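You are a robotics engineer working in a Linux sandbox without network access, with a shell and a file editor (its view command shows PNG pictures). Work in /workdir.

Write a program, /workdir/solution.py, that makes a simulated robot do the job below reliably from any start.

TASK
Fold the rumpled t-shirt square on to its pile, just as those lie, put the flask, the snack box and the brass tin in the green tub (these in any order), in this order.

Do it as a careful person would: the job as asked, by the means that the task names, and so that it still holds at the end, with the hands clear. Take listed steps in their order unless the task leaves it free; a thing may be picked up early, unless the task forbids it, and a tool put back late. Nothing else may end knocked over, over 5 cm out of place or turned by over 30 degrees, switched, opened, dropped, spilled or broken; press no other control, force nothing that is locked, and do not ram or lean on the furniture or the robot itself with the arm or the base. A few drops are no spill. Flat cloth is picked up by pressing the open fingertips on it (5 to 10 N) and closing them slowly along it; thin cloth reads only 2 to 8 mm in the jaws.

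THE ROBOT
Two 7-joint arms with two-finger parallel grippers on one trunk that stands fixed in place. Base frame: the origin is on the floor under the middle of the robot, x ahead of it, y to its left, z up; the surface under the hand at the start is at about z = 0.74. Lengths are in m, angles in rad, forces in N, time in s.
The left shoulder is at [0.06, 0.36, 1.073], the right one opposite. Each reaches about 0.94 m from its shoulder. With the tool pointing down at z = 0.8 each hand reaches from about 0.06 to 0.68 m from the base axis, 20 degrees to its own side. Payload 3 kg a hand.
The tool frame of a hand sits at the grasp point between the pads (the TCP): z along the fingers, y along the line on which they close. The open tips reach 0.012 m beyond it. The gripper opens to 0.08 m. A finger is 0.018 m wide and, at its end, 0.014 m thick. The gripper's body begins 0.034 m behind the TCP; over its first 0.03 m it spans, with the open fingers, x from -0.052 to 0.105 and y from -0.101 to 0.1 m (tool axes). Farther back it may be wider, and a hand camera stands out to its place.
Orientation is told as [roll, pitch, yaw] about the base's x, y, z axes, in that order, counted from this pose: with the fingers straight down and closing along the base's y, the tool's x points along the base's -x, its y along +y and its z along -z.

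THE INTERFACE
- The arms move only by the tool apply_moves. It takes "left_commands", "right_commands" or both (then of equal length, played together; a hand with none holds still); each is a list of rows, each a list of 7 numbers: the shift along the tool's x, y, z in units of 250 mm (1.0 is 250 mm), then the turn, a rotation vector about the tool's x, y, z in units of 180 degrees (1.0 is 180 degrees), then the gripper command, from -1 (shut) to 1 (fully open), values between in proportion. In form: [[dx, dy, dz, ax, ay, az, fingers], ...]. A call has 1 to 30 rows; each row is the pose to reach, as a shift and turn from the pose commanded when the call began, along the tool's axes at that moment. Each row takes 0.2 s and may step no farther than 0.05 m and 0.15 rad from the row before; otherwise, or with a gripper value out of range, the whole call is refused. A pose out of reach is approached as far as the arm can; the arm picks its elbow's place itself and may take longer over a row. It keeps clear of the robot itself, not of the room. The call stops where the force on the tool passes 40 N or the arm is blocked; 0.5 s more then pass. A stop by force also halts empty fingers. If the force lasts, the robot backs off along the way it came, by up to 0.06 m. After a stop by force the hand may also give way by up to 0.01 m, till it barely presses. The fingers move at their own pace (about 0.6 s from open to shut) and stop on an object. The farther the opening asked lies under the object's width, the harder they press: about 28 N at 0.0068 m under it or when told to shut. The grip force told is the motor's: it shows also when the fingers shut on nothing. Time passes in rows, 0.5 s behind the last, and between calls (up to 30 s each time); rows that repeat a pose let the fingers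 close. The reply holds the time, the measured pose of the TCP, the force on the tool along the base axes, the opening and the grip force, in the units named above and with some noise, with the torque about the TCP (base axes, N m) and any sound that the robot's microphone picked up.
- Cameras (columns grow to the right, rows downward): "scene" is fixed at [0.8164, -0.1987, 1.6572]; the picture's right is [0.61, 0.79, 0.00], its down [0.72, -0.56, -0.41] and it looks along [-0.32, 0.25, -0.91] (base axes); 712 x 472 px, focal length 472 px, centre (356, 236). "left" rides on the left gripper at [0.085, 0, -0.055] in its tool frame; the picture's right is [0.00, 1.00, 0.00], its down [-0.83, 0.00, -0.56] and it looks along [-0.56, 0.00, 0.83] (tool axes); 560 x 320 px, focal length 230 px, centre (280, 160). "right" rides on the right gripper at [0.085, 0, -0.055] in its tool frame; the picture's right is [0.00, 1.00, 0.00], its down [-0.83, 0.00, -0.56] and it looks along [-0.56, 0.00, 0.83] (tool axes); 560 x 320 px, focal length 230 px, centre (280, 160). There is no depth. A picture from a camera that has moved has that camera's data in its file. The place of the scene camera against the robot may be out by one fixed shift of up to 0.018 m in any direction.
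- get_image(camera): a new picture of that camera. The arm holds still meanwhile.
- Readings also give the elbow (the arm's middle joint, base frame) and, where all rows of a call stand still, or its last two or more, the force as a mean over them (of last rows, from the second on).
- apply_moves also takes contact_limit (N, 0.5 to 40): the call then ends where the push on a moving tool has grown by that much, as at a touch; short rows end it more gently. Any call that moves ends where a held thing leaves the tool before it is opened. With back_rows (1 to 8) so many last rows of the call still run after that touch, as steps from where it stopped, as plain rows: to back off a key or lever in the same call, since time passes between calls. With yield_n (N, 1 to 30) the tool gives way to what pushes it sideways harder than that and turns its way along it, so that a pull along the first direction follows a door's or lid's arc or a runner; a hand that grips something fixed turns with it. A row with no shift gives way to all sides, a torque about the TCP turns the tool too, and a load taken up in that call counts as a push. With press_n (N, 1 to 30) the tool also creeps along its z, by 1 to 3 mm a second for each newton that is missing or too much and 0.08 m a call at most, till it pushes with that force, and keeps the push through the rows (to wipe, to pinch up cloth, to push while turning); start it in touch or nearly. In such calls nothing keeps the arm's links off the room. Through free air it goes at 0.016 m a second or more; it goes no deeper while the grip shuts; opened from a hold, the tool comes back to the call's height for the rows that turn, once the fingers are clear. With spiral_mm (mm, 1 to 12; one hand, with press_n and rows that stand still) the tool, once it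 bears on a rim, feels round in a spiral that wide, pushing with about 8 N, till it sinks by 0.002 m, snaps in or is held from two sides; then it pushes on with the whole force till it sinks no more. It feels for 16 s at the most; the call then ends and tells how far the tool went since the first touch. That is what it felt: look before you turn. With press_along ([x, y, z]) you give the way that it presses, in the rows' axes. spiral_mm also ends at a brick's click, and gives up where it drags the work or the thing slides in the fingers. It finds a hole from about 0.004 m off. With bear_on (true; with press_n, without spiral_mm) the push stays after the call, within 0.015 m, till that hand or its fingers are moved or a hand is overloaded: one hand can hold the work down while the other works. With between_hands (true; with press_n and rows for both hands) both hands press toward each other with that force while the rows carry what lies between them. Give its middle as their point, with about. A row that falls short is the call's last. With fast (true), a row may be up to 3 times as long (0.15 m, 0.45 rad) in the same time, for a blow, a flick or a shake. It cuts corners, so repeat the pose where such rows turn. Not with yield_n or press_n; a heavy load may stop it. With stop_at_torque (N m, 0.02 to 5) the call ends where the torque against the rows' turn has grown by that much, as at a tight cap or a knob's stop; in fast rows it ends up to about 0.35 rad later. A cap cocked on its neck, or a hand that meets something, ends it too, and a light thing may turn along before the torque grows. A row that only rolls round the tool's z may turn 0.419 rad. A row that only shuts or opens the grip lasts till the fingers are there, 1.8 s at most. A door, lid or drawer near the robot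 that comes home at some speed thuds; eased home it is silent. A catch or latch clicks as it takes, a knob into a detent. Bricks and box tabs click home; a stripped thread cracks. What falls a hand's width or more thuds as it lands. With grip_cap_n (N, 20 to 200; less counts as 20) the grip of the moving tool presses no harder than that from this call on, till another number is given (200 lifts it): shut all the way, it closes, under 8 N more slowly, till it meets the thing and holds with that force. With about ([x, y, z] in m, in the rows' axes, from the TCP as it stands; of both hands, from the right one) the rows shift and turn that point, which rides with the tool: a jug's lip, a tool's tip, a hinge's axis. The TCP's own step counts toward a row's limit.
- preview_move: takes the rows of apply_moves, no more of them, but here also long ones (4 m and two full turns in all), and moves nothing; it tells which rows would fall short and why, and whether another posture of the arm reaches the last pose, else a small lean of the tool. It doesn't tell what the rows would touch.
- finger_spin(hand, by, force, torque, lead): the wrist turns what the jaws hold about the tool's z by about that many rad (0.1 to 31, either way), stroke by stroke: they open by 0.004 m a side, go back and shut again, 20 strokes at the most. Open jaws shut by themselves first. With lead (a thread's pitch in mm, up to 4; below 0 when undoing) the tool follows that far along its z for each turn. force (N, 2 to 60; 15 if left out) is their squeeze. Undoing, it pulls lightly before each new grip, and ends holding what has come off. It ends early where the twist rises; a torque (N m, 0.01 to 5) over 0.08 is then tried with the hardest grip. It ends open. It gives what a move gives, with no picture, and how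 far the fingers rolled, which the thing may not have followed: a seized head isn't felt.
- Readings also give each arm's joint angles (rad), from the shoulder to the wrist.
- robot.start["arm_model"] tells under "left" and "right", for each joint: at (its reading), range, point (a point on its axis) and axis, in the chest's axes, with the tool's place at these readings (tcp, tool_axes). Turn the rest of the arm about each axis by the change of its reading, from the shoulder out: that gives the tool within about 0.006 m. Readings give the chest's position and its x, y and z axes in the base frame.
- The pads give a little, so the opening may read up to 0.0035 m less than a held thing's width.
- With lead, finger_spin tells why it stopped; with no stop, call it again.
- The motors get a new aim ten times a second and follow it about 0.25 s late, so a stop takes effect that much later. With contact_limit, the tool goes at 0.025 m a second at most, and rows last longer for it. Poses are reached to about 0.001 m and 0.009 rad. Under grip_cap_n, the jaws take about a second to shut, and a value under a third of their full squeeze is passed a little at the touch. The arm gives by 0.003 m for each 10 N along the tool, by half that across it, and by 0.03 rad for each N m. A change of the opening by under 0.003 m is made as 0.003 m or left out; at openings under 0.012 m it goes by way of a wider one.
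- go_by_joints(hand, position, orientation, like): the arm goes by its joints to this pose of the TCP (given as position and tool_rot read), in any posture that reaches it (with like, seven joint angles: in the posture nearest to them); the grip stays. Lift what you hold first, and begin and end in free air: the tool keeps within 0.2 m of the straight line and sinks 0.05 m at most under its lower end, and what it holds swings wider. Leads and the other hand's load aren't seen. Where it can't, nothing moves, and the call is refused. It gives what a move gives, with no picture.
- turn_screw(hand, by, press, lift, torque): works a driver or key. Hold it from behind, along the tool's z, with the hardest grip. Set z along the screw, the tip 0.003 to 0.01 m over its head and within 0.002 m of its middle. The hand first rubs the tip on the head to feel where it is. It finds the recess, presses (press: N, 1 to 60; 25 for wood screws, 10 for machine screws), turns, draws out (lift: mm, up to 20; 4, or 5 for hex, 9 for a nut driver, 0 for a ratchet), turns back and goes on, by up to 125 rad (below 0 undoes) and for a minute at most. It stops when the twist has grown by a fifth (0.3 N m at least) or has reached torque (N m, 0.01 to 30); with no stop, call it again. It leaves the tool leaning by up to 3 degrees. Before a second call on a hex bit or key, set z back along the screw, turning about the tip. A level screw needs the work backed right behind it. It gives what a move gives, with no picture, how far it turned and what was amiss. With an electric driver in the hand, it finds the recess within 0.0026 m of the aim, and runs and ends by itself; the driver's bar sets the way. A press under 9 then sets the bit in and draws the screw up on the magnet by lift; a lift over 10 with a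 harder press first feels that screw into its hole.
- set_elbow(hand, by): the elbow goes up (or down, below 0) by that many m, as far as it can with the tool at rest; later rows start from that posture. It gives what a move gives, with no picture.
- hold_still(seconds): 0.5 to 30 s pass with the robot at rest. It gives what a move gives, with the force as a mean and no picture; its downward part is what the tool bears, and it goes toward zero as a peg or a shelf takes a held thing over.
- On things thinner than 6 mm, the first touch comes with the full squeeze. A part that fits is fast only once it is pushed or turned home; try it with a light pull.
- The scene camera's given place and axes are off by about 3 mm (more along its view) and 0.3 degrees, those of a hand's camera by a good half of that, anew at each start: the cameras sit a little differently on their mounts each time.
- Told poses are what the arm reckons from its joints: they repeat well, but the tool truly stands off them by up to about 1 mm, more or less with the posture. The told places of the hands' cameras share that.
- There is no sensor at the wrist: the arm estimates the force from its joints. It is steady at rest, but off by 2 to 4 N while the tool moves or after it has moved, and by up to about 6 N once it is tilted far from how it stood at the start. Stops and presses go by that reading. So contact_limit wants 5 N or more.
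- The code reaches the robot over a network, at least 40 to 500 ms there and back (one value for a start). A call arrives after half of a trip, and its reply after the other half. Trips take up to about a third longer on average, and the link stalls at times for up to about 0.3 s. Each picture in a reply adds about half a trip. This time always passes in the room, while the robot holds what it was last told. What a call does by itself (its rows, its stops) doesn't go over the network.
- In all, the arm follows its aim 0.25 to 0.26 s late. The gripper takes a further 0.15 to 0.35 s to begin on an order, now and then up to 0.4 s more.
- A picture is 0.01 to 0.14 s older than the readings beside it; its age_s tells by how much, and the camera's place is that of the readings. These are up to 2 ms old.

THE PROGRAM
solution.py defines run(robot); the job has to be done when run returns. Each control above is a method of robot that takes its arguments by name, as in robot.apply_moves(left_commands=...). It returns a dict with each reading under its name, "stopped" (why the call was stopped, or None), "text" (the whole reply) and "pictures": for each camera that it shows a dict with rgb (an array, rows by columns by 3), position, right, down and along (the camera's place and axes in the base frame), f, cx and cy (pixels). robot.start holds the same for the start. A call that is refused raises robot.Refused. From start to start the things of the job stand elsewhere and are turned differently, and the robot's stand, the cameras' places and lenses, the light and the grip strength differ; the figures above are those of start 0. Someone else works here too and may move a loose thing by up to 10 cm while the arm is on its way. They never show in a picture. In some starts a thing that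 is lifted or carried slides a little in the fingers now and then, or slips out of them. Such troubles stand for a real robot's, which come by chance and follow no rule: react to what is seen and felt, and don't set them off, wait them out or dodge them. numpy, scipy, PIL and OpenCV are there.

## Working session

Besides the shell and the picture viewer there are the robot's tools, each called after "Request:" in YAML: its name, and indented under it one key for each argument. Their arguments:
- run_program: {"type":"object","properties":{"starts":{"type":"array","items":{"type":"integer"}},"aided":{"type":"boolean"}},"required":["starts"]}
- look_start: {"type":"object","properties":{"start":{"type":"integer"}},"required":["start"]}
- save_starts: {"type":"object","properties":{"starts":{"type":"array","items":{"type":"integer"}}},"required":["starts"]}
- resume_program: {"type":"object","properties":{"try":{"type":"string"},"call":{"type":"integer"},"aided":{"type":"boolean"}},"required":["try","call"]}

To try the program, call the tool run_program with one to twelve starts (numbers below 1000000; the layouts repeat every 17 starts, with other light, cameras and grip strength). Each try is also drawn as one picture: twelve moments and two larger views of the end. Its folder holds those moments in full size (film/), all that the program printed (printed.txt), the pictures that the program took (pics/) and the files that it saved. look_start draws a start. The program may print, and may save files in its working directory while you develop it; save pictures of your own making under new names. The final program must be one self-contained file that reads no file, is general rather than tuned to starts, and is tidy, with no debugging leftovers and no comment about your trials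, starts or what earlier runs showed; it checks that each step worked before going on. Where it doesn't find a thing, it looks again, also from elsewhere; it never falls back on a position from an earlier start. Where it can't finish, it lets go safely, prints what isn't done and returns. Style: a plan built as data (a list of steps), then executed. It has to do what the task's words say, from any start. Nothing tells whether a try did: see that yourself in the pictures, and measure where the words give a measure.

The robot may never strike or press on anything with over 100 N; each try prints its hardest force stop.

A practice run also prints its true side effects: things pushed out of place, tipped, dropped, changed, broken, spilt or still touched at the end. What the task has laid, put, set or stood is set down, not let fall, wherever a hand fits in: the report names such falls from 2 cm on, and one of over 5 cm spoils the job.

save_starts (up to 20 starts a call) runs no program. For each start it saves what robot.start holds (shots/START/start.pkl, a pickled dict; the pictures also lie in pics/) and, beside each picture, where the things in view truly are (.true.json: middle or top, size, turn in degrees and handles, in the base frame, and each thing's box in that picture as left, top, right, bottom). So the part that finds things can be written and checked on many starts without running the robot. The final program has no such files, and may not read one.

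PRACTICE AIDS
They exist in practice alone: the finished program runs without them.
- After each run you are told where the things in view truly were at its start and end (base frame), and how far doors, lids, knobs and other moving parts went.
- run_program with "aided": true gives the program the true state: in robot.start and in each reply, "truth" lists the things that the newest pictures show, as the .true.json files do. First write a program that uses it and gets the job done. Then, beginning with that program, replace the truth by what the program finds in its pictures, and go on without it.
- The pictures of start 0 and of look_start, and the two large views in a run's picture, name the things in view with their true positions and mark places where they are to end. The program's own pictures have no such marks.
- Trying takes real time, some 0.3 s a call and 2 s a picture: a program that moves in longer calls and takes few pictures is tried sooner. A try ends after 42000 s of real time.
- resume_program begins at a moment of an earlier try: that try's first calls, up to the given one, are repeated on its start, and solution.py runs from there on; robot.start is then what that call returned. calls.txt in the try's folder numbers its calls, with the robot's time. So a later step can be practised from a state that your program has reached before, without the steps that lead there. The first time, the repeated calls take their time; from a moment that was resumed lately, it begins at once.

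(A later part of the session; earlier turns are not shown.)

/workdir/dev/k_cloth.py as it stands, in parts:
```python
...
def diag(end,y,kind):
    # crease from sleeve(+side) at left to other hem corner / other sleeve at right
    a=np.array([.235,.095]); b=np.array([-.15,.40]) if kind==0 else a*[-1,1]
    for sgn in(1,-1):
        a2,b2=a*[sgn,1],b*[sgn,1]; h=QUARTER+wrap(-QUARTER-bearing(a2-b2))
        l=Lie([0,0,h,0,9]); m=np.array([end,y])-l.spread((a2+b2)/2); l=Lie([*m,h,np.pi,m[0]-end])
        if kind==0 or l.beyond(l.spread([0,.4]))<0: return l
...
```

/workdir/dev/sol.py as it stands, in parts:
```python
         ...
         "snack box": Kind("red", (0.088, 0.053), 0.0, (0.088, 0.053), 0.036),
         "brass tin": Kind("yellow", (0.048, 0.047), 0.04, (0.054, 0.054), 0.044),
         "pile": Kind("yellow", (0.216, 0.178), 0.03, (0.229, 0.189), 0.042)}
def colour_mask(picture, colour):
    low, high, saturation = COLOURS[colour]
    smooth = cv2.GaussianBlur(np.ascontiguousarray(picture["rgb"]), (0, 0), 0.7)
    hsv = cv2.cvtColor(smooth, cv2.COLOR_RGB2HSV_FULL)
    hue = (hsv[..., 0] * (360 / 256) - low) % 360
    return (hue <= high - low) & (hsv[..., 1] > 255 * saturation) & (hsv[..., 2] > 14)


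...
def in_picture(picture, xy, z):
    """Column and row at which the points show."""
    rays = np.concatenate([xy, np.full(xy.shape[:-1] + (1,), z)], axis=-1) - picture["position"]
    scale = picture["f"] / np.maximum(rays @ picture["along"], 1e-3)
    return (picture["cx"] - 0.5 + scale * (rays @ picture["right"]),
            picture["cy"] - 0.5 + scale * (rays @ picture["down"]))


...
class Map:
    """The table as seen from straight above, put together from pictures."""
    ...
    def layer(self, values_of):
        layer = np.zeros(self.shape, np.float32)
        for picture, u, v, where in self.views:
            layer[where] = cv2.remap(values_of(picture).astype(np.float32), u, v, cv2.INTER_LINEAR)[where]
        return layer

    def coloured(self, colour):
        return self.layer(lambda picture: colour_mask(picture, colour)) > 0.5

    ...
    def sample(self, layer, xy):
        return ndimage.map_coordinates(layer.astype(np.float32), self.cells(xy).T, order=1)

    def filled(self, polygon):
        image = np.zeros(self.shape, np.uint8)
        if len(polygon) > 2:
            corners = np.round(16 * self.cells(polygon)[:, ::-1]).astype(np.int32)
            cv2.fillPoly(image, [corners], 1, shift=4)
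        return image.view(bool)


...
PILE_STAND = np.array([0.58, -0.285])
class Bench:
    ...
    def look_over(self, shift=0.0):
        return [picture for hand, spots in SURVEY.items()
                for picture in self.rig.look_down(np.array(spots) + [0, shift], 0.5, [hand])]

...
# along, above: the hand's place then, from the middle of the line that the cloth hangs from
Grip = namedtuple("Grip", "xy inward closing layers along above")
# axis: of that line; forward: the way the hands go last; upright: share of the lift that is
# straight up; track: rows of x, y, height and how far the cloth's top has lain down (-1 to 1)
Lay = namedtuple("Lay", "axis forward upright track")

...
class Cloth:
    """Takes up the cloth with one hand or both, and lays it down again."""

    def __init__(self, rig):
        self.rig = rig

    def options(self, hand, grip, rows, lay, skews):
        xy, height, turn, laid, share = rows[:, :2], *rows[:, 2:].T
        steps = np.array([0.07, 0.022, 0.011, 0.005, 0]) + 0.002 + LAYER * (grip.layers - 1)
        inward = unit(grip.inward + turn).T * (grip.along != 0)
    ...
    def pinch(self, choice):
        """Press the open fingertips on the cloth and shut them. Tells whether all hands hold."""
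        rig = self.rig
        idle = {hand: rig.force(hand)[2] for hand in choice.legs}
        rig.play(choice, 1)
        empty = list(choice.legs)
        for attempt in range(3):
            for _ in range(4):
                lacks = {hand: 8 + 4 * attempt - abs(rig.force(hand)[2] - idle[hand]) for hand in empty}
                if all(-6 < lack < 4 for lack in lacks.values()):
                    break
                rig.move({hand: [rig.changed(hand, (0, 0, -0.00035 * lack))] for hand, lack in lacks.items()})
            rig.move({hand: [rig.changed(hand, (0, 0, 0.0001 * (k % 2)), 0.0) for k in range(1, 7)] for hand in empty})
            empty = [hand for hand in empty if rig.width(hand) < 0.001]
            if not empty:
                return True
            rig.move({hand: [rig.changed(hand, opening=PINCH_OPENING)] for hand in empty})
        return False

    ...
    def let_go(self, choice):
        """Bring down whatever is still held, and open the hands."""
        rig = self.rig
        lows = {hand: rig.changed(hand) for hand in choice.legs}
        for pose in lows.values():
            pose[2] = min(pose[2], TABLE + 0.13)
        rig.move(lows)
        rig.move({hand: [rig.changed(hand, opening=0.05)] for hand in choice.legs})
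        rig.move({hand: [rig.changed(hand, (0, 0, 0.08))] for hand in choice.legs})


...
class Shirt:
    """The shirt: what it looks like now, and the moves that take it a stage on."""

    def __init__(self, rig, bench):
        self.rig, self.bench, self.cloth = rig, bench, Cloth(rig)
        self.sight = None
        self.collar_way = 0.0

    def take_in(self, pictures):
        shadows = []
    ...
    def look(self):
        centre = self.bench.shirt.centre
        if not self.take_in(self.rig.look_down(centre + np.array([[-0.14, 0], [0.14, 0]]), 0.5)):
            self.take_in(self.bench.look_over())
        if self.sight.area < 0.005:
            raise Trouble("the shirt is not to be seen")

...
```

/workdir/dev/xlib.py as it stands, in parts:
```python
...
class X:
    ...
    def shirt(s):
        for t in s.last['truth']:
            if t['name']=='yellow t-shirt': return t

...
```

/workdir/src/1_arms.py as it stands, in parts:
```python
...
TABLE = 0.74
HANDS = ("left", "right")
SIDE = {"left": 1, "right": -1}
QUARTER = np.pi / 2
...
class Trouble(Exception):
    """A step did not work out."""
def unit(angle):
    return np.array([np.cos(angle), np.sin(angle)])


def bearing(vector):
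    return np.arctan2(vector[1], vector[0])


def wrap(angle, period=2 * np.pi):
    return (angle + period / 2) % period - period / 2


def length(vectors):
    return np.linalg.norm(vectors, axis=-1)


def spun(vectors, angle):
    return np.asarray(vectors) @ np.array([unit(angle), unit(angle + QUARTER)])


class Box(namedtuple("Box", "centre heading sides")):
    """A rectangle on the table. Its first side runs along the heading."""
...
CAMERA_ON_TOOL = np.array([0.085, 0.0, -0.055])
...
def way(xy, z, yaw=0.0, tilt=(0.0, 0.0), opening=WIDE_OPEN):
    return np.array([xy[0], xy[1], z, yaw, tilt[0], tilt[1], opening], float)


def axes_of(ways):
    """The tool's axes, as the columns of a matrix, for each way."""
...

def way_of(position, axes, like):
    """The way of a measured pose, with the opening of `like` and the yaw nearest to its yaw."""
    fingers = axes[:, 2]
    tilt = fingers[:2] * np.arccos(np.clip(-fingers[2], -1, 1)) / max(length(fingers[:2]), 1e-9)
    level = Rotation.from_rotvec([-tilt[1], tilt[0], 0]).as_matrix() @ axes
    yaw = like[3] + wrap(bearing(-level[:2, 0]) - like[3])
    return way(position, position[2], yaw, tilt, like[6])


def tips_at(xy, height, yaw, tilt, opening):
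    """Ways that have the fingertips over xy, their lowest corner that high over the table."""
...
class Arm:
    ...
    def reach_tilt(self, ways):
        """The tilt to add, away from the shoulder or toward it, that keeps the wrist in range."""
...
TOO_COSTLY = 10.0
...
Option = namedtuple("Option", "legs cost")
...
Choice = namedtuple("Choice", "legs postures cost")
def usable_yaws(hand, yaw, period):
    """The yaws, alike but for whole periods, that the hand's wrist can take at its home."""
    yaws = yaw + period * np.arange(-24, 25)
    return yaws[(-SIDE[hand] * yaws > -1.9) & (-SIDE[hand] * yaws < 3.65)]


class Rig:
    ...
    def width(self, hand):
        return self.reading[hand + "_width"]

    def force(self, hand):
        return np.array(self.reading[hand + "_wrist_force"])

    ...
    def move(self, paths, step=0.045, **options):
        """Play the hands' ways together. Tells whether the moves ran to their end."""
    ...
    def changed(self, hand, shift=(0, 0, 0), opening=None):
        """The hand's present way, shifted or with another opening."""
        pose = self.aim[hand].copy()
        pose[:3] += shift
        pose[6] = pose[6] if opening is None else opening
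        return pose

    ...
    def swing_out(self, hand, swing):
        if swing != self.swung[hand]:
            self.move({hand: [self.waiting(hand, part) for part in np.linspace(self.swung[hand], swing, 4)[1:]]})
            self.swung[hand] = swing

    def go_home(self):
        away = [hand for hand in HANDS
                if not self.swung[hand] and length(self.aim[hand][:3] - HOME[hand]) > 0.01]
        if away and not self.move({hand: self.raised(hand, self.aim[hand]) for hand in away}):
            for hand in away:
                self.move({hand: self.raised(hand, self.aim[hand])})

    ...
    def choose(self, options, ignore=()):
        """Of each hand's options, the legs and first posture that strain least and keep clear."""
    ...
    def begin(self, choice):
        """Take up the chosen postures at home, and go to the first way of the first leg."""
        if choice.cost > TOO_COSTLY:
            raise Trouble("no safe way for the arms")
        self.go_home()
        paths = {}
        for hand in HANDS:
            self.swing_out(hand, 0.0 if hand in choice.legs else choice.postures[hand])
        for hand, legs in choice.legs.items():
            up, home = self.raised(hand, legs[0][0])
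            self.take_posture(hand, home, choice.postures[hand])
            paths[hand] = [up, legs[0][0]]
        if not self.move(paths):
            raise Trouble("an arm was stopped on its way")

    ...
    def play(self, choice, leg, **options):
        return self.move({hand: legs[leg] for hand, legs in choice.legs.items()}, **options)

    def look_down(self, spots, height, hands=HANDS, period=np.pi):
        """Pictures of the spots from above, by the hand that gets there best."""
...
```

```bash
cd /workdir && cp -r src /tmp/src_old && mkdir -p dev/old && cp src/3_shirt.py src/5_cloth.py dev/old/ && cat > src/3_shirt.py <<'E'


# ---------------------------------------------------------------------------------------------
# Seeing the shirt. Its pattern is given as (across, down) from the middle of the neck's edge.
# ---------------------------------------------------------------------------------------------

def both_halves(half):
    return np.vstack([half, np.array(half)[::-1] * [-1, 1]])


HALF_WIDTH, LENGTH = 0.156, 0.41
CREASE = 0.212
SIDE_FOLD = 0.093
FLAT = both_halves([[0, 0], [0.048, -0.01], [HALF_WIDTH, 0.04], [HALF_WIDTH, LENGTH]])
DOUBLED = both_halves([[0, 0], [0.048, -0.01], [0.1, 0.014], [HALF_WIDTH, 0.014], [HALF_WIDTH, CREASE]])
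ROOM_FOR_SLEEVES = both_halves([[0.13, 0.02], [0.27, 0.05], [0.22, 0.19]])
FRONT_SEAM = np.c_[0.058 * np.sin(np.linspace(-1.25, 1.25, 31)),
                   0.076 * np.cos(np.linspace(-1.25, 1.25, 31)) ** 0.9 - 0.022]
SEAM_CONTRAST = 0.025


class Lie(namedtuple("Lie", "neck heading")):
    """Where the pattern lies. The heading points from the neck to the hem."""

    def place(self, points):
        return self.neck + spun(points, self.heading - QUARTER)


def brightness(picture):
    rgb = picture["rgb"].astype(np.float32)
    return np.log(cv2.GaussianBlur(rgb[..., 0] + rgb[..., 1], (0, 0), 0.6) + 1)


class Sight:
    """What the cameras show of the shirt on the table."""

    def __init__(self, pictures, low, high, leave_out):
        plan = Map(pictures, low, high, 0.004)
        points = plan.points[self.largest(plan, leave_out)]
        if len(points):
            low, high = np.maximum(low, points.min(axis=0) - 0.1), np.minimum(high, points.max(axis=0) + 0.1)
        self.plan = Map(pictures, low, high, 0.002)
        self.cloth = self.largest(self.plan, leave_out)
        self.points = self.plan.points[self.cloth]
        self.area = len(self.points) * self.plan.cell ** 2
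        self.whole = self.area > 0.012 and not (ndimage.binary_dilation(self.cloth) & ~self.plan.seen).any()

    @staticmethod
    def largest(plan, leave_out):
        cloth = plan.coloured("yellow")
        for polygon in leave_out:
            cloth &= ~plan.filled(polygon)
        cloth = np.pad(ndimage.binary_opening(cloth), 1, mode="edge")
        labels, count = ndimage.label(ndimage.binary_closing(cloth)[1:-1, 1:-1])
        if not count:
            return labels > 0
        return ndimage.binary_fill_holes(labels == np.argmax(np.bincount(labels[labels > 0])))

    def outline(self):
        found = cv2.findContours(self.cloth.astype(np.uint8), cv2.RETR_EXTERNAL, cv2.CHAIN_APPROX_NONE)[0]
        return self.plan.low + self.plan.cell * max(found, key=len)[:, 0, ::-1]

    def extent(self):
        """The least rectangle round the cloth."""
        centre, sides, degrees = cv2.minAreaRect(self.outline().astype(np.float32))
        return Box(np.array(centre), np.radians(degrees), sides)

    def match(self, lie, body):
        """How well the cloth agrees with the body of the pattern, however the sleeves lie."""
        wanted = self.plan.filled(lie.place(body)) & self.plan.seen
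        counted = wanted | (self.cloth & ~self.plan.filled(lie.place(ROOM_FOR_SLEEVES)))
        return np.count_nonzero(wanted & self.cloth) / max(1, np.count_nonzero(counted))

    def fit(self, body):
        """The lie in which the body matches the cloth best, and that match."""
        def lie_of(values):
            return Lie(values[:2] - body[:, 1].max() / 2 * unit(values[2]), values[2])

        def rated(values):
            return self.match(lie_of(values), body), values

        steps = np.vstack([np.diag([1, 1, 5]), -np.diag([1, 1, 5])])
        fits = [rated(np.r_[self.points.mean(axis=0), heading]) for heading in np.arange(16) * np.pi / 8]
        for keep, size in ((8, 0.016), (6, 0.008), (4, 0.004), (2, 0.002), (1, 0.001)):
            fits = sorted(fits, key=lambda entry: -entry[0])[:keep]
            for k, _ in itertools.product(range(keep), range(5)):
                trials = [rated(fits[k][1] + size * step) for step in steps]
                fits[k] = max([fits[k]] + trials, key=lambda entry: entry[0])
        return lie_of(fits[0][1]), fits[0][0]

    def foothold(self, target, closing, across=0.016, strict=0.0):
        """The point nearest to the target at which both fingertips stand on the cloth.

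        Shifts along the line on which the fingers close count `strict` times more.
        """
        corners = Box(np.zeros(2), closing, (0.044, across)).rim() / self.plan.cell
        kernel = cv2.fillPoly(np.zeros((41, 41), np.uint8), [np.int32(np.round(corners[:, ::-1] + 20))], 1)
        room = self.plan.points[cv2.erode(self.cloth.astype(np.uint8), kernel, borderValue=0) > 0]
        if not len(room):
            raise Trouble("no cloth to pinch")
        return room[np.argmin(length(room - target) + strict * np.abs((room - target) @ unit(closing)))]

    def tips(self, bluntest=np.pi):
        """Corners that stick out of the outline, the sharpest first, with their directions."""
        hull = cv2.convexHull(self.outline().astype(np.float32))[:, 0].astype(float)
        rated = []
        for point in hull:
            around = self.points[length(self.points - point) < 0.07]
            angle = 2 * len(around) * (self.plan.cell / 0.07) ** 2
            rated.append((angle, point, bearing(point - around.mean(axis=0))))
        tips = []
        for angle, point, direction in sorted(rated, key=lambda entry: entry[0]):
            if angle < bluntest and all(length(point - other) > 0.05 for other, _ in tips):
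                tips.append((point, direction))
        return tips

    def hem(self):
        """The corners at the ends of the straight edge that has a seam all along it, or None."""
        outline = ndimage.gaussian_filter1d(self.outline(), 3, axis=0, mode="wrap")
        inward = spun(np.roll(outline, -4, axis=0) - np.roll(outline, 4, axis=0), QUARTER)
        inward /= np.maximum(length(inward), 1e-9)[:, None]
        inward *= np.sign(self.plan.sample(self.cloth, outline + 0.008 * inward).mean() - 0.5)
        shade = self.plan.layer(brightness)
        shades = np.array([self.plan.sample(shade, outline + depth * inward) for depth in np.arange(2, 21) / 1000])
        shades = ndimage.uniform_filter1d(shades, 15, axis=1, mode="wrap")
        seam = (np.minimum(shades[:-8], shades[8:]) - shades[4:-4]).max(axis=0) > SEAM_CONTRAST
        best, corners = 0.45, None
        for first, last in itertools.permutations([np.argmin(length(outline - tip)) for tip, _ in self.tips(2.2)], 2):
            stretch = np.arange(first, last + len(outline) * (last < first)) % len(outline)
            chord = outline[last] - outline[first]
            bulge = np.abs((outline[stretch] - outline[first]) @ unit(bearing(chord) + QUARTER)).max(initial=0)
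            score = seam[stretch].sum() / max(1, len(stretch)) - 5 * abs(length(chord) - 1.96 * HALF_WIDTH) - 5 * bulge
            if score > best:
                best, corners = score, outline[[first, last]]
        return corners


def find_collar(picture, lie, z, search=0.02):
    """Look for the deep seam of the collar's front: its contrast, and the neck's place by it."""
    shade = np.where(colour_mask(picture, "yellow"), brightness(picture), np.nan)
    normals = spun(np.gradient(FRONT_SEAM, axis=0), QUARTER)
    normals *= 0.004 / length(normals)[:, None]
    offsets = np.arange(-search, search + 1e-6, 0.0015)
    necks = lie.neck + np.array(list(itertools.product(offsets, offsets)))
    best = (0.0, lie.neck)
    for turn, stretch in itertools.product(np.linspace(-0.3, 0.3, 5), (0.8, 0.87, 0.94, 1.0)):
        lines = np.stack([FRONT_SEAM, FRONT_SEAM + normals, FRONT_SEAM - normals]) * [stretch, 1]
        u, v = in_picture(picture, Lie(necks[:, None, None], lie.heading + turn).place(lines), z)
        values = ndimage.map_coordinates(shade, [v, u], order=1, cval=np.nan)
        contrast = np.nan_to_num(np.minimum(values[:, 1], values[:, 2]) - values[:, 0], nan=-0.03)
        score = np.clip(contrast, -0.03, 0.08).mean(axis=1)
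        if score.max() > best[0]:
            best = (score.max(), necks[score.argmax()])
    return best


def lowest_tip(pictures, top):
    """The lowest point of the cloth that hangs from a point, by its outlines in several pictures."""
    masks = [ndimage.binary_opening(colour_mask(picture, "yellow")) for picture in pictures]
    xy = top[:2] + np.array(list(itertools.product(np.arange(-0.15, 0.15, 0.003), repeat=2)))
    for z in top[2] - np.arange(0.56, 0.2, -0.002):
        inside = xy
        for picture, mask in zip(pictures, masks):
            u, v = in_picture(picture, inside, z)
            inside = inside[ndimage.map_coordinates(mask, [v, u], order=0)]
        if len(inside):
            middle = inside[np.argmin(length(inside - np.median(inside, axis=0)))]
            return np.r_[inside[length(inside - middle) < 0.02].mean(axis=0), z]
    return None
E
cat > src/5_cloth.py <<'E'


# ---------------------------------------------------------------------------------------------
# Handling the cloth: pinch it, let it hang, and draw it down on to the table or the pile.
# ---------------------------------------------------------------------------------------------

PINCH_OPENING = 0.03
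IN_FINGERS = 0.015
LAYER = 0.003
RELEASE_LEAN = 0.4
CATCH_BEARING = -1.3

# inward: the direction on the table that is to point at the other hand once the cloth hangs
# along: the hand's place then, from the middle of the line that the cloth hangs from
Grip = namedtuple("Grip", "xy inward closing layers along")
# axis: of that line; forward: the way the hands go last; upright: share of the lift that is
# straight up; track: rows of x, y, height and how far the cloth's top has lain down (-1 to 1)
Lay = namedtuple("Lay", "axis forward upright track")


class Cloth:
    """Takes up the cloth with one hand or both, and lays it down again."""

    def __init__(self, rig):
        self.rig = rig

    def carried(self, hand, xy, height, yaw, tilt):
        """Ways of the shut hand, tilted further where its reach needs that."""
        tilt = tilt + self.rig.arms[hand].reach_tilt(tips_at(xy, height, yaw, tilt, 0.0))
        return tips_at(xy, height, yaw, tilt, 0.0)

    def laying(self, hand, lay, along, yaw, splay):
        """The ways of a hand through a lay, and those on which it then leaves the cloth."""
        track = np.array(lay.track, float) + [*(along * unit(lay.axis)), 0, 0]
        away = [track[-1] + [*(ahead * unit(lay.forward)), up, 0]
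                for ahead, up in ((0.02, 0.004), (0.04, 0.03), (0.04, 0.08))]
        rows = np.vstack([track, away])
        tilt = -RELEASE_LEAN * rows[:, 3:] * unit(lay.forward) - splay * np.sign(along) * unit(lay.axis)
        ways = self.carried(hand, rows[:, :2], rows[:, 2], yaw, tilt)
        ways[-3:, 6] = 0.02
        return ways[:-3], ways[-3:]

    def options(self, hand, grip, middle, swing, lay, skews):
        """A hand's ways of coming down on a grip, lifting it with a swing, and laying it."""
        outward = lay.axis + np.pi * (grip.along < 0)
        turn = swing + wrap(outward + np.pi - grip.inward - swing)
        share = np.r_[0, np.linspace(0, 1, 7)][:, None]
        radius = (1 - share) * length(grip.xy - middle) + share * abs(grip.along)
        xy = (1 - share) * middle + share * lay.track[0][:2] + radius * unit(outward - (1 - share[:, 0]) * swing).T
        height = np.r_[0.04, lay.track[0][2] * np.minimum(1, lay.upright + 1.2 * share[1:, 0])]
        steps = np.array([0.07, 0.022, 0.011, 0.005, 0]) + 0.002 + LAYER * (grip.layers - 1)
        options = []
        for skew, pitch, splay in itertools.product(skews, (0, 0.15, -0.15, 0.3, -0.3, -0.55), (0, 0.15, 0.3)):
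            for yaw in usable_yaws(hand, grip.closing + skew - QUARTER, np.pi):
                down = tips_at(grip.xy, steps, yaw, pitch * unit(yaw), PINCH_OPENING)
                turns = share[:, 0] * turn
                tilt = share * splay * unit(grip.inward + turns).T + (1 - share) * pitch * unit(yaw + turns).T
                up = self.carried(hand, xy, height, yaw + turns, tilt)
                options.append(Option([down[:1], down[1:], up, *self.laying(hand, lay, grip.along, yaw + turn, splay)],
                                      4 * abs(skew) + 3 * abs(pitch) + 2 * splay + 0.1 * abs(yaw)))
        return options

    def plan(self, grips, lay, skews):
        """The best choice of hands and postures for the grips. A single grip is the right hand's."""
        middle = np.mean([grip.xy for grip in grips], axis=0)
        if len(grips) == 1:
            return self.rig.choose({"right": self.options("right", grips[0], middle, 0.0, lay, skews)})
        choices = [Choice({}, {}, np.inf)]
        for held in (dict(zip(HANDS, grips)), dict(zip(HANDS, grips[::-1]))):
            first = wrap(bearing(held["left"].xy - middle) - QUARTER)
            last = wrap(lay.axis - QUARTER * np.sign(held["left"].along))
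            if max(abs(first), abs(last)) < 2.0:
                choices.append(self.rig.choose({hand: self.options(hand, grip, middle, last - first, lay, skews)
                                                for hand, grip in held.items()}))
        return min(choices, key=lambda choice: choice.cost)

    def best(self, candidates, skews=(0.0,)):
        """Of candidates given as cost, grips and lay: the best one's choice and lay, or two Nones."""
        least, best = np.inf, (None, None)
        for cost, grips, lay in sorted(candidates, key=lambda candidate: candidate[0]):
            if cost < least:
                choice = self.plan(grips, lay, skews)
                if choice.cost < TOO_COSTLY and cost + choice.cost < least:
                    least, best = cost + choice.cost, (choice, lay)
        return best

    def holding(self, hands):
        return all(self.rig.width(hand) > 0.0006 for hand in hands)

    def pinch(self, choice):
        """Press the open fingertips on the cloth and shut them. Tells whether all hands hold."""
        rig = self.rig
        idle = {hand: rig.force(hand)[2] for hand in choice.legs}
        rig.play(choice, 1)
        empty = list(choice.legs)
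        for attempt in range(3):
            for _ in range(4):
                lacks = {hand: 8 + 4 * attempt - abs(rig.force(hand)[2] - idle[hand]) for hand in empty}
                if all(-6 < lack < 4 for lack in lacks.values()):
                    break
                rig.move({hand: [rig.changed(hand, (0, 0, -0.00035 * lack))] for hand, lack in lacks.items()})
            rig.move({hand: [rig.changed(hand, opening=0.0)] for hand in empty})
            empty = [hand for hand in empty if rig.width(hand) < 0.001]
            if not empty:
                return True
            rig.move({hand: [rig.changed(hand, opening=PINCH_OPENING)] for hand in empty})
        return False

    def lift(self, choice):
        """Pinch the cloth and lift it. If that fails, let go and tell so."""
        self.rig.begin(choice)
        if self.pinch(choice) and self.rig.play(choice, 2) and self.holding(choice.legs):
            return True
        self.let_go(choice.legs)
        return False

    def lay(self, layings, pace):
        """Lay the cloth down and leave it. Tells whether it was held to the end."""
        rig = self.rig
        if not (rig.move({hand: ways for hand, (ways, _) in layings.items()}, step=pace) and self.holding(layings)):
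            self.let_go(layings)
            return False
        rig.move({hand: [rig.changed(hand, opening=away[0, 6])] for hand, (_, away) in layings.items()})
        rig.move({hand: away for hand, (_, away) in layings.items()}, step=0.02)
        return True

    def handle(self, choice, pace=0.035):
        return self.lift(choice) and self.lay({hand: legs[3:] for hand, legs in choice.legs.items()}, pace)

    def let_go(self, hands):
        """Bring down whatever is still held, and open the hands."""
        rig = self.rig
        lows = {hand: rig.changed(hand) for hand in hands}
        for hand, pose in lows.items():
            if pose[2] > TABLE + 0.13:
                pose[:] = self.carried(hand, pose[:2], np.float64(0.12), pose[3], np.zeros(2))
        rig.move({hand: [pose] for hand, pose in lows.items()})
        rig.move({hand: [rig.changed(hand, opening=0.05)] for hand in hands})
        rig.move({hand: [rig.changed(hand, (0, 0, 0.08))] for hand in hands})

    @staticmethod
    def catching(tip, tilt):
        """The left hand's ways of coming up under a tip that hangs in the air."""
        at = way(tip, tip[2] + 0.016, CATCH_BEARING, tilt * unit(CATCH_BEARING), 0.05)
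        return np.array([at - [*(back * unit(CATCH_BEARING)), below, 0, 0, 0, 0]
                         for back, below in ((0.12, 0.06), (0.01, 0.055), (0, 0))])

    def catch(self, lay):
        """With the left hand, take the lowest tip of what the right hand holds up."""
        rig = self.rig
        top = rig.aim["right"][:3]
        views = np.array([way(top[:2] - 0.3 * unit(yaw), top[2] - 0.43, yaw, 1.2 * unit(yaw))
                          for yaw in CATCH_BEARING + np.array([-0.5, 0, 0.5])])
        views[:, :3] -= axes_of(views) @ CAMERA_ON_TOOL
        laying = self.laying("left", lay, 0.22, CATCH_BEARING, 0.15)
        choice = rig.choose({"left": [Option([views, self.catching(top - [0, 0, 0.44], tilt), *laying], 8 * (1.9 - tilt))
                                      for tilt in (1.9, 1.75, 1.6, 1.45)]})
        rig.swing_out("left", 0.0)
        rig.enter(choice)
        for _ in range(4):
            pictures = []
            for view in views:
                rig.move({"left": [view]})
                pictures.append(rig.picture("left"))
            tip = lowest_tip(pictures, top)
            if tip is None:
                return False
            ways = self.catching(tip, length(choice.legs["left"][1][0, 4:6]))
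            if rig.move({"left": ways}):
                rig.move({"left": [rig.changed("left", opening=0.0)]})
                if rig.width("left") > 0.001:
                    return True
            rig.move({"left": ways[::-1]})
        return False


# ---------------------------------------------------------------------------------------------
# Spreading and folding the shirt.
# ---------------------------------------------------------------------------------------------

HANG = np.array([0.56, -0.12, 0.72])
HAND_RANGE = (0.28, 0.92)
SKEWS = (0.0, 0.4, -0.4, 0.8, -0.8)
FLAT_ENOUGH, DOUBLED_ENOUGH, FRONT_SHOWS = 0.86, 0.8, 0.024


class Shirt:
    """The shirt: what it looks like now, and the moves that take it a stage on."""

    def __init__(self, rig, bench):
        self.rig, self.bench, self.cloth = rig, bench, Cloth(rig)
        self.sight = None

    def take_in(self, pictures):
        shadows = []
        for name, picture in itertools.product(("pile", "brass tin"), pictures):
            box, top = self.rig.obstacles[name]
            eye, rim = np.array(picture["position"]), box.rim(0.016)
            raised = eye[:2] + (rim - eye[:2]) * (eye[2] - TABLE) / (eye[2] - top)
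            shadows.append(cv2.convexHull(np.vstack([rim, raised]).astype(np.float32))[:, 0])
        self.sight = Sight(pictures, self.bench.low + 0.005, self.bench.high, shadows)
        if self.sight.area > 0.005:
            self.bench.shirt = self.sight.extent()
        return self.sight.whole

    def look(self):
        centre = self.bench.shirt.centre
        if not self.take_in(self.rig.look_down(centre + np.array([[-0.14, 0], [0.14, 0]]), 0.5)):
            self.take_in(self.bench.look_over())
        if self.sight.area < 0.005:
            raise Trouble("the shirt is not to be seen")

    def face_up(self, lie, z=TABLE + 0.003):
        """The lie, set right by the collar, if the collar's front shows; else None."""
        picture, = self.rig.look_down([lie.place([0, 0.03])], z - TABLE + 0.3)
        contrast, neck = find_collar(picture, lie, z)
        return lie._replace(neck=neck) if contrast > FRONT_SHOWS else None

    def prepare(self, candidates, skews=(0.0,)):
        """The best of the candidates. The shirt is looked for next where that one lays it."""
        choice, lay = self.cloth.best(candidates, skews)
        if choice:
            self.bench.shirt = Box(np.mean([lay.track[1][:2], lay.track[-1][:2]], axis=0), 0.0, (0.3, 0.3))
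        return choice, lay

    def along_table(self, forward, drop):
        """The lay, toward the robot or away from it, of cloth that hangs by `drop`."""
        near, back = self.bench.low[0], -np.cos(forward)
        end = max(0.39, near + 0.045) if back > 0 else max(0.76, near + 0.42)
        start = np.clip(end + back * (drop + 0.07), *HAND_RANGE)
        return Lay(QUARTER, forward, 0.4, [(x, -0.02, height, laid) for x, height, laid in (
            (np.clip(start, 0.5, 0.66), drop + 0.04, 0), (start, drop + 0.03, 0),
            (end + back * 0.1, 0.08, 0.3), (end, 0.012, 1))])

    def hang_and_spread(self):
        """Hang the shirt by a corner, take its lowest tip too, and lay out what hangs between."""
        lay = self.along_table(np.pi, 0.33)
        up = lay._replace(upright=0.5, track=[(*(HANG + [0, 0.22, 0]), 0)] + lay.track)
        grips = [Grip(self.sight.foothold(tip, direction), direction + np.pi, direction, 1.5, -0.22)
                 for tip, direction in self.sight.tips()]
        choice, _ = self.prepare([(6 * rank, [grip], up) for rank, grip in enumerate(grips)], SKEWS)
        if not choice:
            raise Trouble("no corner of the shirt is in reach")
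        if self.cloth.lift(choice):
            hands = HANDS if self.cloth.catch(lay) else ("right",)
            span = np.clip(length(self.rig.aim["left"][:3] - self.rig.aim["right"][:3]) - 0.01, 0.2, 0.5)
            if "left" not in hands:
                self.rig.go_home(["left"])
            self.cloth.lay({hand: self.cloth.laying(hand, lay, SIDE[hand] * span / 2, self.rig.aim[hand][3], 0.15)
                            for hand in hands}, 0.04)

    def spread_by(self, corners, closings, drop, turn_over=None):
        """Lift the shirt by two corners and lay it out. False if the arms cannot do that."""
        ends = [self.sight.foothold(corner, closing) for corner, closing in zip(corners, closings)]
        span, axis = length(ends[0] - ends[1]) + 0.004, bearing(ends[0] - ends[1])
        body_side = np.sign((self.sight.points.mean(axis=0) - ends[0]) @ unit(axis - QUARTER))
        candidates = []
        for sense, forward in itertools.product((1, -1), (np.pi, 0.0)):
            grips = [Grip(xy, axis + np.pi * (1 - k), closing, 1.3, sense * span * (0.5 - k))
                     for k, (xy, closing) in enumerate(zip(ends, closings))]
            if turn_over in (None, sense * body_side * np.cos(forward) > 0):
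                candidates.append((abs(wrap(axis - sense * QUARTER)) + 5 * (forward == 0), grips,
                                   self.along_table(forward, drop)))
        choice, _ = self.prepare(candidates, SKEWS[:3])
        if choice:
            self.cloth.handle(choice, 0.04)
        return bool(choice)

    def spread_by_hem(self, corners, turn_over=None):
        return self.spread_by(corners, [bearing(corners[0] - corners[1]) + QUARTER] * 2, LENGTH - 0.01, turn_over)

    def spread_by_sleeves(self):
        """After a lay by a sleeve and a hem corner, the other sleeve sticks out farthest."""
        tips = self.sight.tips(2.2)
        if len(tips) < 3:
            return False
        apex = max(tips, key=lambda tip: tip[0][0])
        other = max(tips, key=lambda tip: length(tip[0] - apex[0]))
        return length(other[0] - apex[0]) > 0.38 and self.spread_by(*zip(apex, other), 0.33)

    def double(self, lie):
        """Lift the flat shirt by its middle line and lay it down doubled, the collar's half on top."""
        ends = [self.sight.foothold(lie.place([side * (HALF_WIDTH - 0.011), CREASE]), lie.heading, 0.022, 6)
                for side in (1, -1)]
        span = length(ends[0] - ends[1]) + 0.003
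        grips = [Grip(xy, lie.heading + side * QUARTER, lie.heading, 1, side * span / 2)
                 for side, xy in zip((1, -1), ends)]
        candidates = []
        for forward, x in itertools.product((QUARTER, -QUARTER), (0.0, -0.04, 0.04)):
            middle = np.array([max(0.56, self.bench.low[0] + 0.2) + x, PILE_STAND + 0.25])
            track = [(*(middle + (CREASE / 2 - short) * unit(forward)), height, laid) for short, height, laid in (
                (0.25, 0.25, 0), (0.25, 0.225, 0), (0.075, 0.06, 0.5), (IN_FINGERS, 0.015, 1))]
            candidates.append((4 * (forward < 0) + 30 * abs(x), grips, Lay(forward - QUARTER, forward, 1.0, track)))
        choice, _ = self.prepare(candidates)
        if choice:
            self.cloth.handle(choice, 0.03)
        return bool(choice)

    def spread_and_double(self):
        """Work on the shirt, whatever it looks like, until it lies doubled with its front up."""
        moves = ["none"]
        for _ in range(14):
            self.look()
            if moves[-1] == "double":
                lie, match = self.sight.fit(DOUBLED)
                if match > DOUBLED_ENOUGH and self.face_up(lie):
                    return
            lie, match = self.sight.fit(FLAT)
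            if match > FLAT_ENOUGH:
                hem, front = lie.place([[HALF_WIDTH, LENGTH], [-HALF_WIDTH, LENGTH]]), self.face_up(lie)
                if front and self.double(front):
                    moves.append("double")
                    continue
                done = self.spread_by_hem(hem, not front) and "turn"
            else:
                hem = self.sight.hem() if moves[-2:] != ["hem", "hem"] else None
                done = hem is not None and self.spread_by_hem(hem) and "hem"
                done = done or moves[-1] == "hang" and self.spread_by_sleeves() and "sleeves"
            if not done:
                self.hang_and_spread()
            moves.append(done or "hang")
        raise Trouble("the shirt could not be spread")

    def fold_onto_pile(self):
        """Lift the doubled shirt by one side's fold line and lay it on the pile in a Z.

        The far side comes down first, the middle is laid back over it, and the side that hangs
        from the hands goes under last.
        """
        self.look()
        lie, match = self.sight.fit(DOUBLED)
        front = self.face_up(lie)
        if match < DOUBLED_ENOUGH or not front:
            raise Trouble("the shirt no longer lies doubled")
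        across = unit(lie.heading + QUARTER)
        lie = lie._replace(neck=lie.neck + across * ((front.neck - lie.neck) @ across))
        pile, top = self.rig.obstacles["pile"]
        collar, free = pile.heading, 2 * SIDE_FOLD - IN_FINGERS
        middle = lie.place([0, CREASE / 2 - 0.005])
        candidates = []
        for side in (1, -1):
            ends = [self.sight.foothold(lie.place([side * SIDE_FOLD, down]), lie.heading + QUARTER, 0.024, 6)
                    for down in (0.042, CREASE)]
            grips = [Grip(xy, lie.heading + np.pi * k, lie.heading + QUARTER, 2, (middle - xy) @ unit(lie.heading))
                     for k, xy in enumerate(ends)]
            forward = collar + side * QUARTER
            track = [(*(pile.centre - (SIDE_FOLD + past) * unit(forward)), top - TABLE + height, laid)
                     for past, height, laid in (
                         (-0.21, 0.36, 0), (-0.21, 0.35, 0), (0.09, 0.075, -0.3), (0.13, 0.06, -0.3), (0.03, 0.15, 0),
                         (-0.005, 0.158, 0.3), (0.045 - free, 0.05, 1), (-free, 0.022, 1))]
            candidates.append((0.0, grips, Lay(collar, forward, 0.9, track)))
        choice, _ = self.prepare(candidates)
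        if not choice or not self.cloth.handle(choice, 0.028):
            raise Trouble("the shirt was not laid on the pile")
E
python3 - <<'E'
s=open('/workdir/src/1_arms.py').read()
s=s.replace('''    def go_home(self):
        away = [hand for hand in HANDS
''','''    def go_home(self, hands=HANDS):
        away = [hand for hand in hands
''')
s=s.replace('''        """Take up the chosen postures at home, and go to the first way of the first leg."""
        if choice.cost > TOO_COSTLY:
            raise Trouble("no safe way for the arms")
        self.go_home()
        paths = {}
        for hand in HANDS:
            self.swing_out(hand, 0.0 if hand in choice.legs else choice.postures[hand])
        for hand, legs in choice.legs.items():
''','''        """Bring both hands home, an idle one out of the way, and start on the choice."""
        if choice.cost > TOO_COSTLY:
            raise Trouble("no safe way for the arms")
        self.go_home()
        for hand in HANDS:
            self.swing_out(hand, 0.0 if hand in choice.legs else choice.postures[hand])
        self.enter(choice)

    def enter(self, choice):
        """Take up the chosen postures at home, and go to the first way of the first leg."""
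        paths = {}
        for hand, legs in choice.legs.items():
''')
open('/workdir/src/1_arms.py','w').write(s)
E
```

```text
(no output)
```

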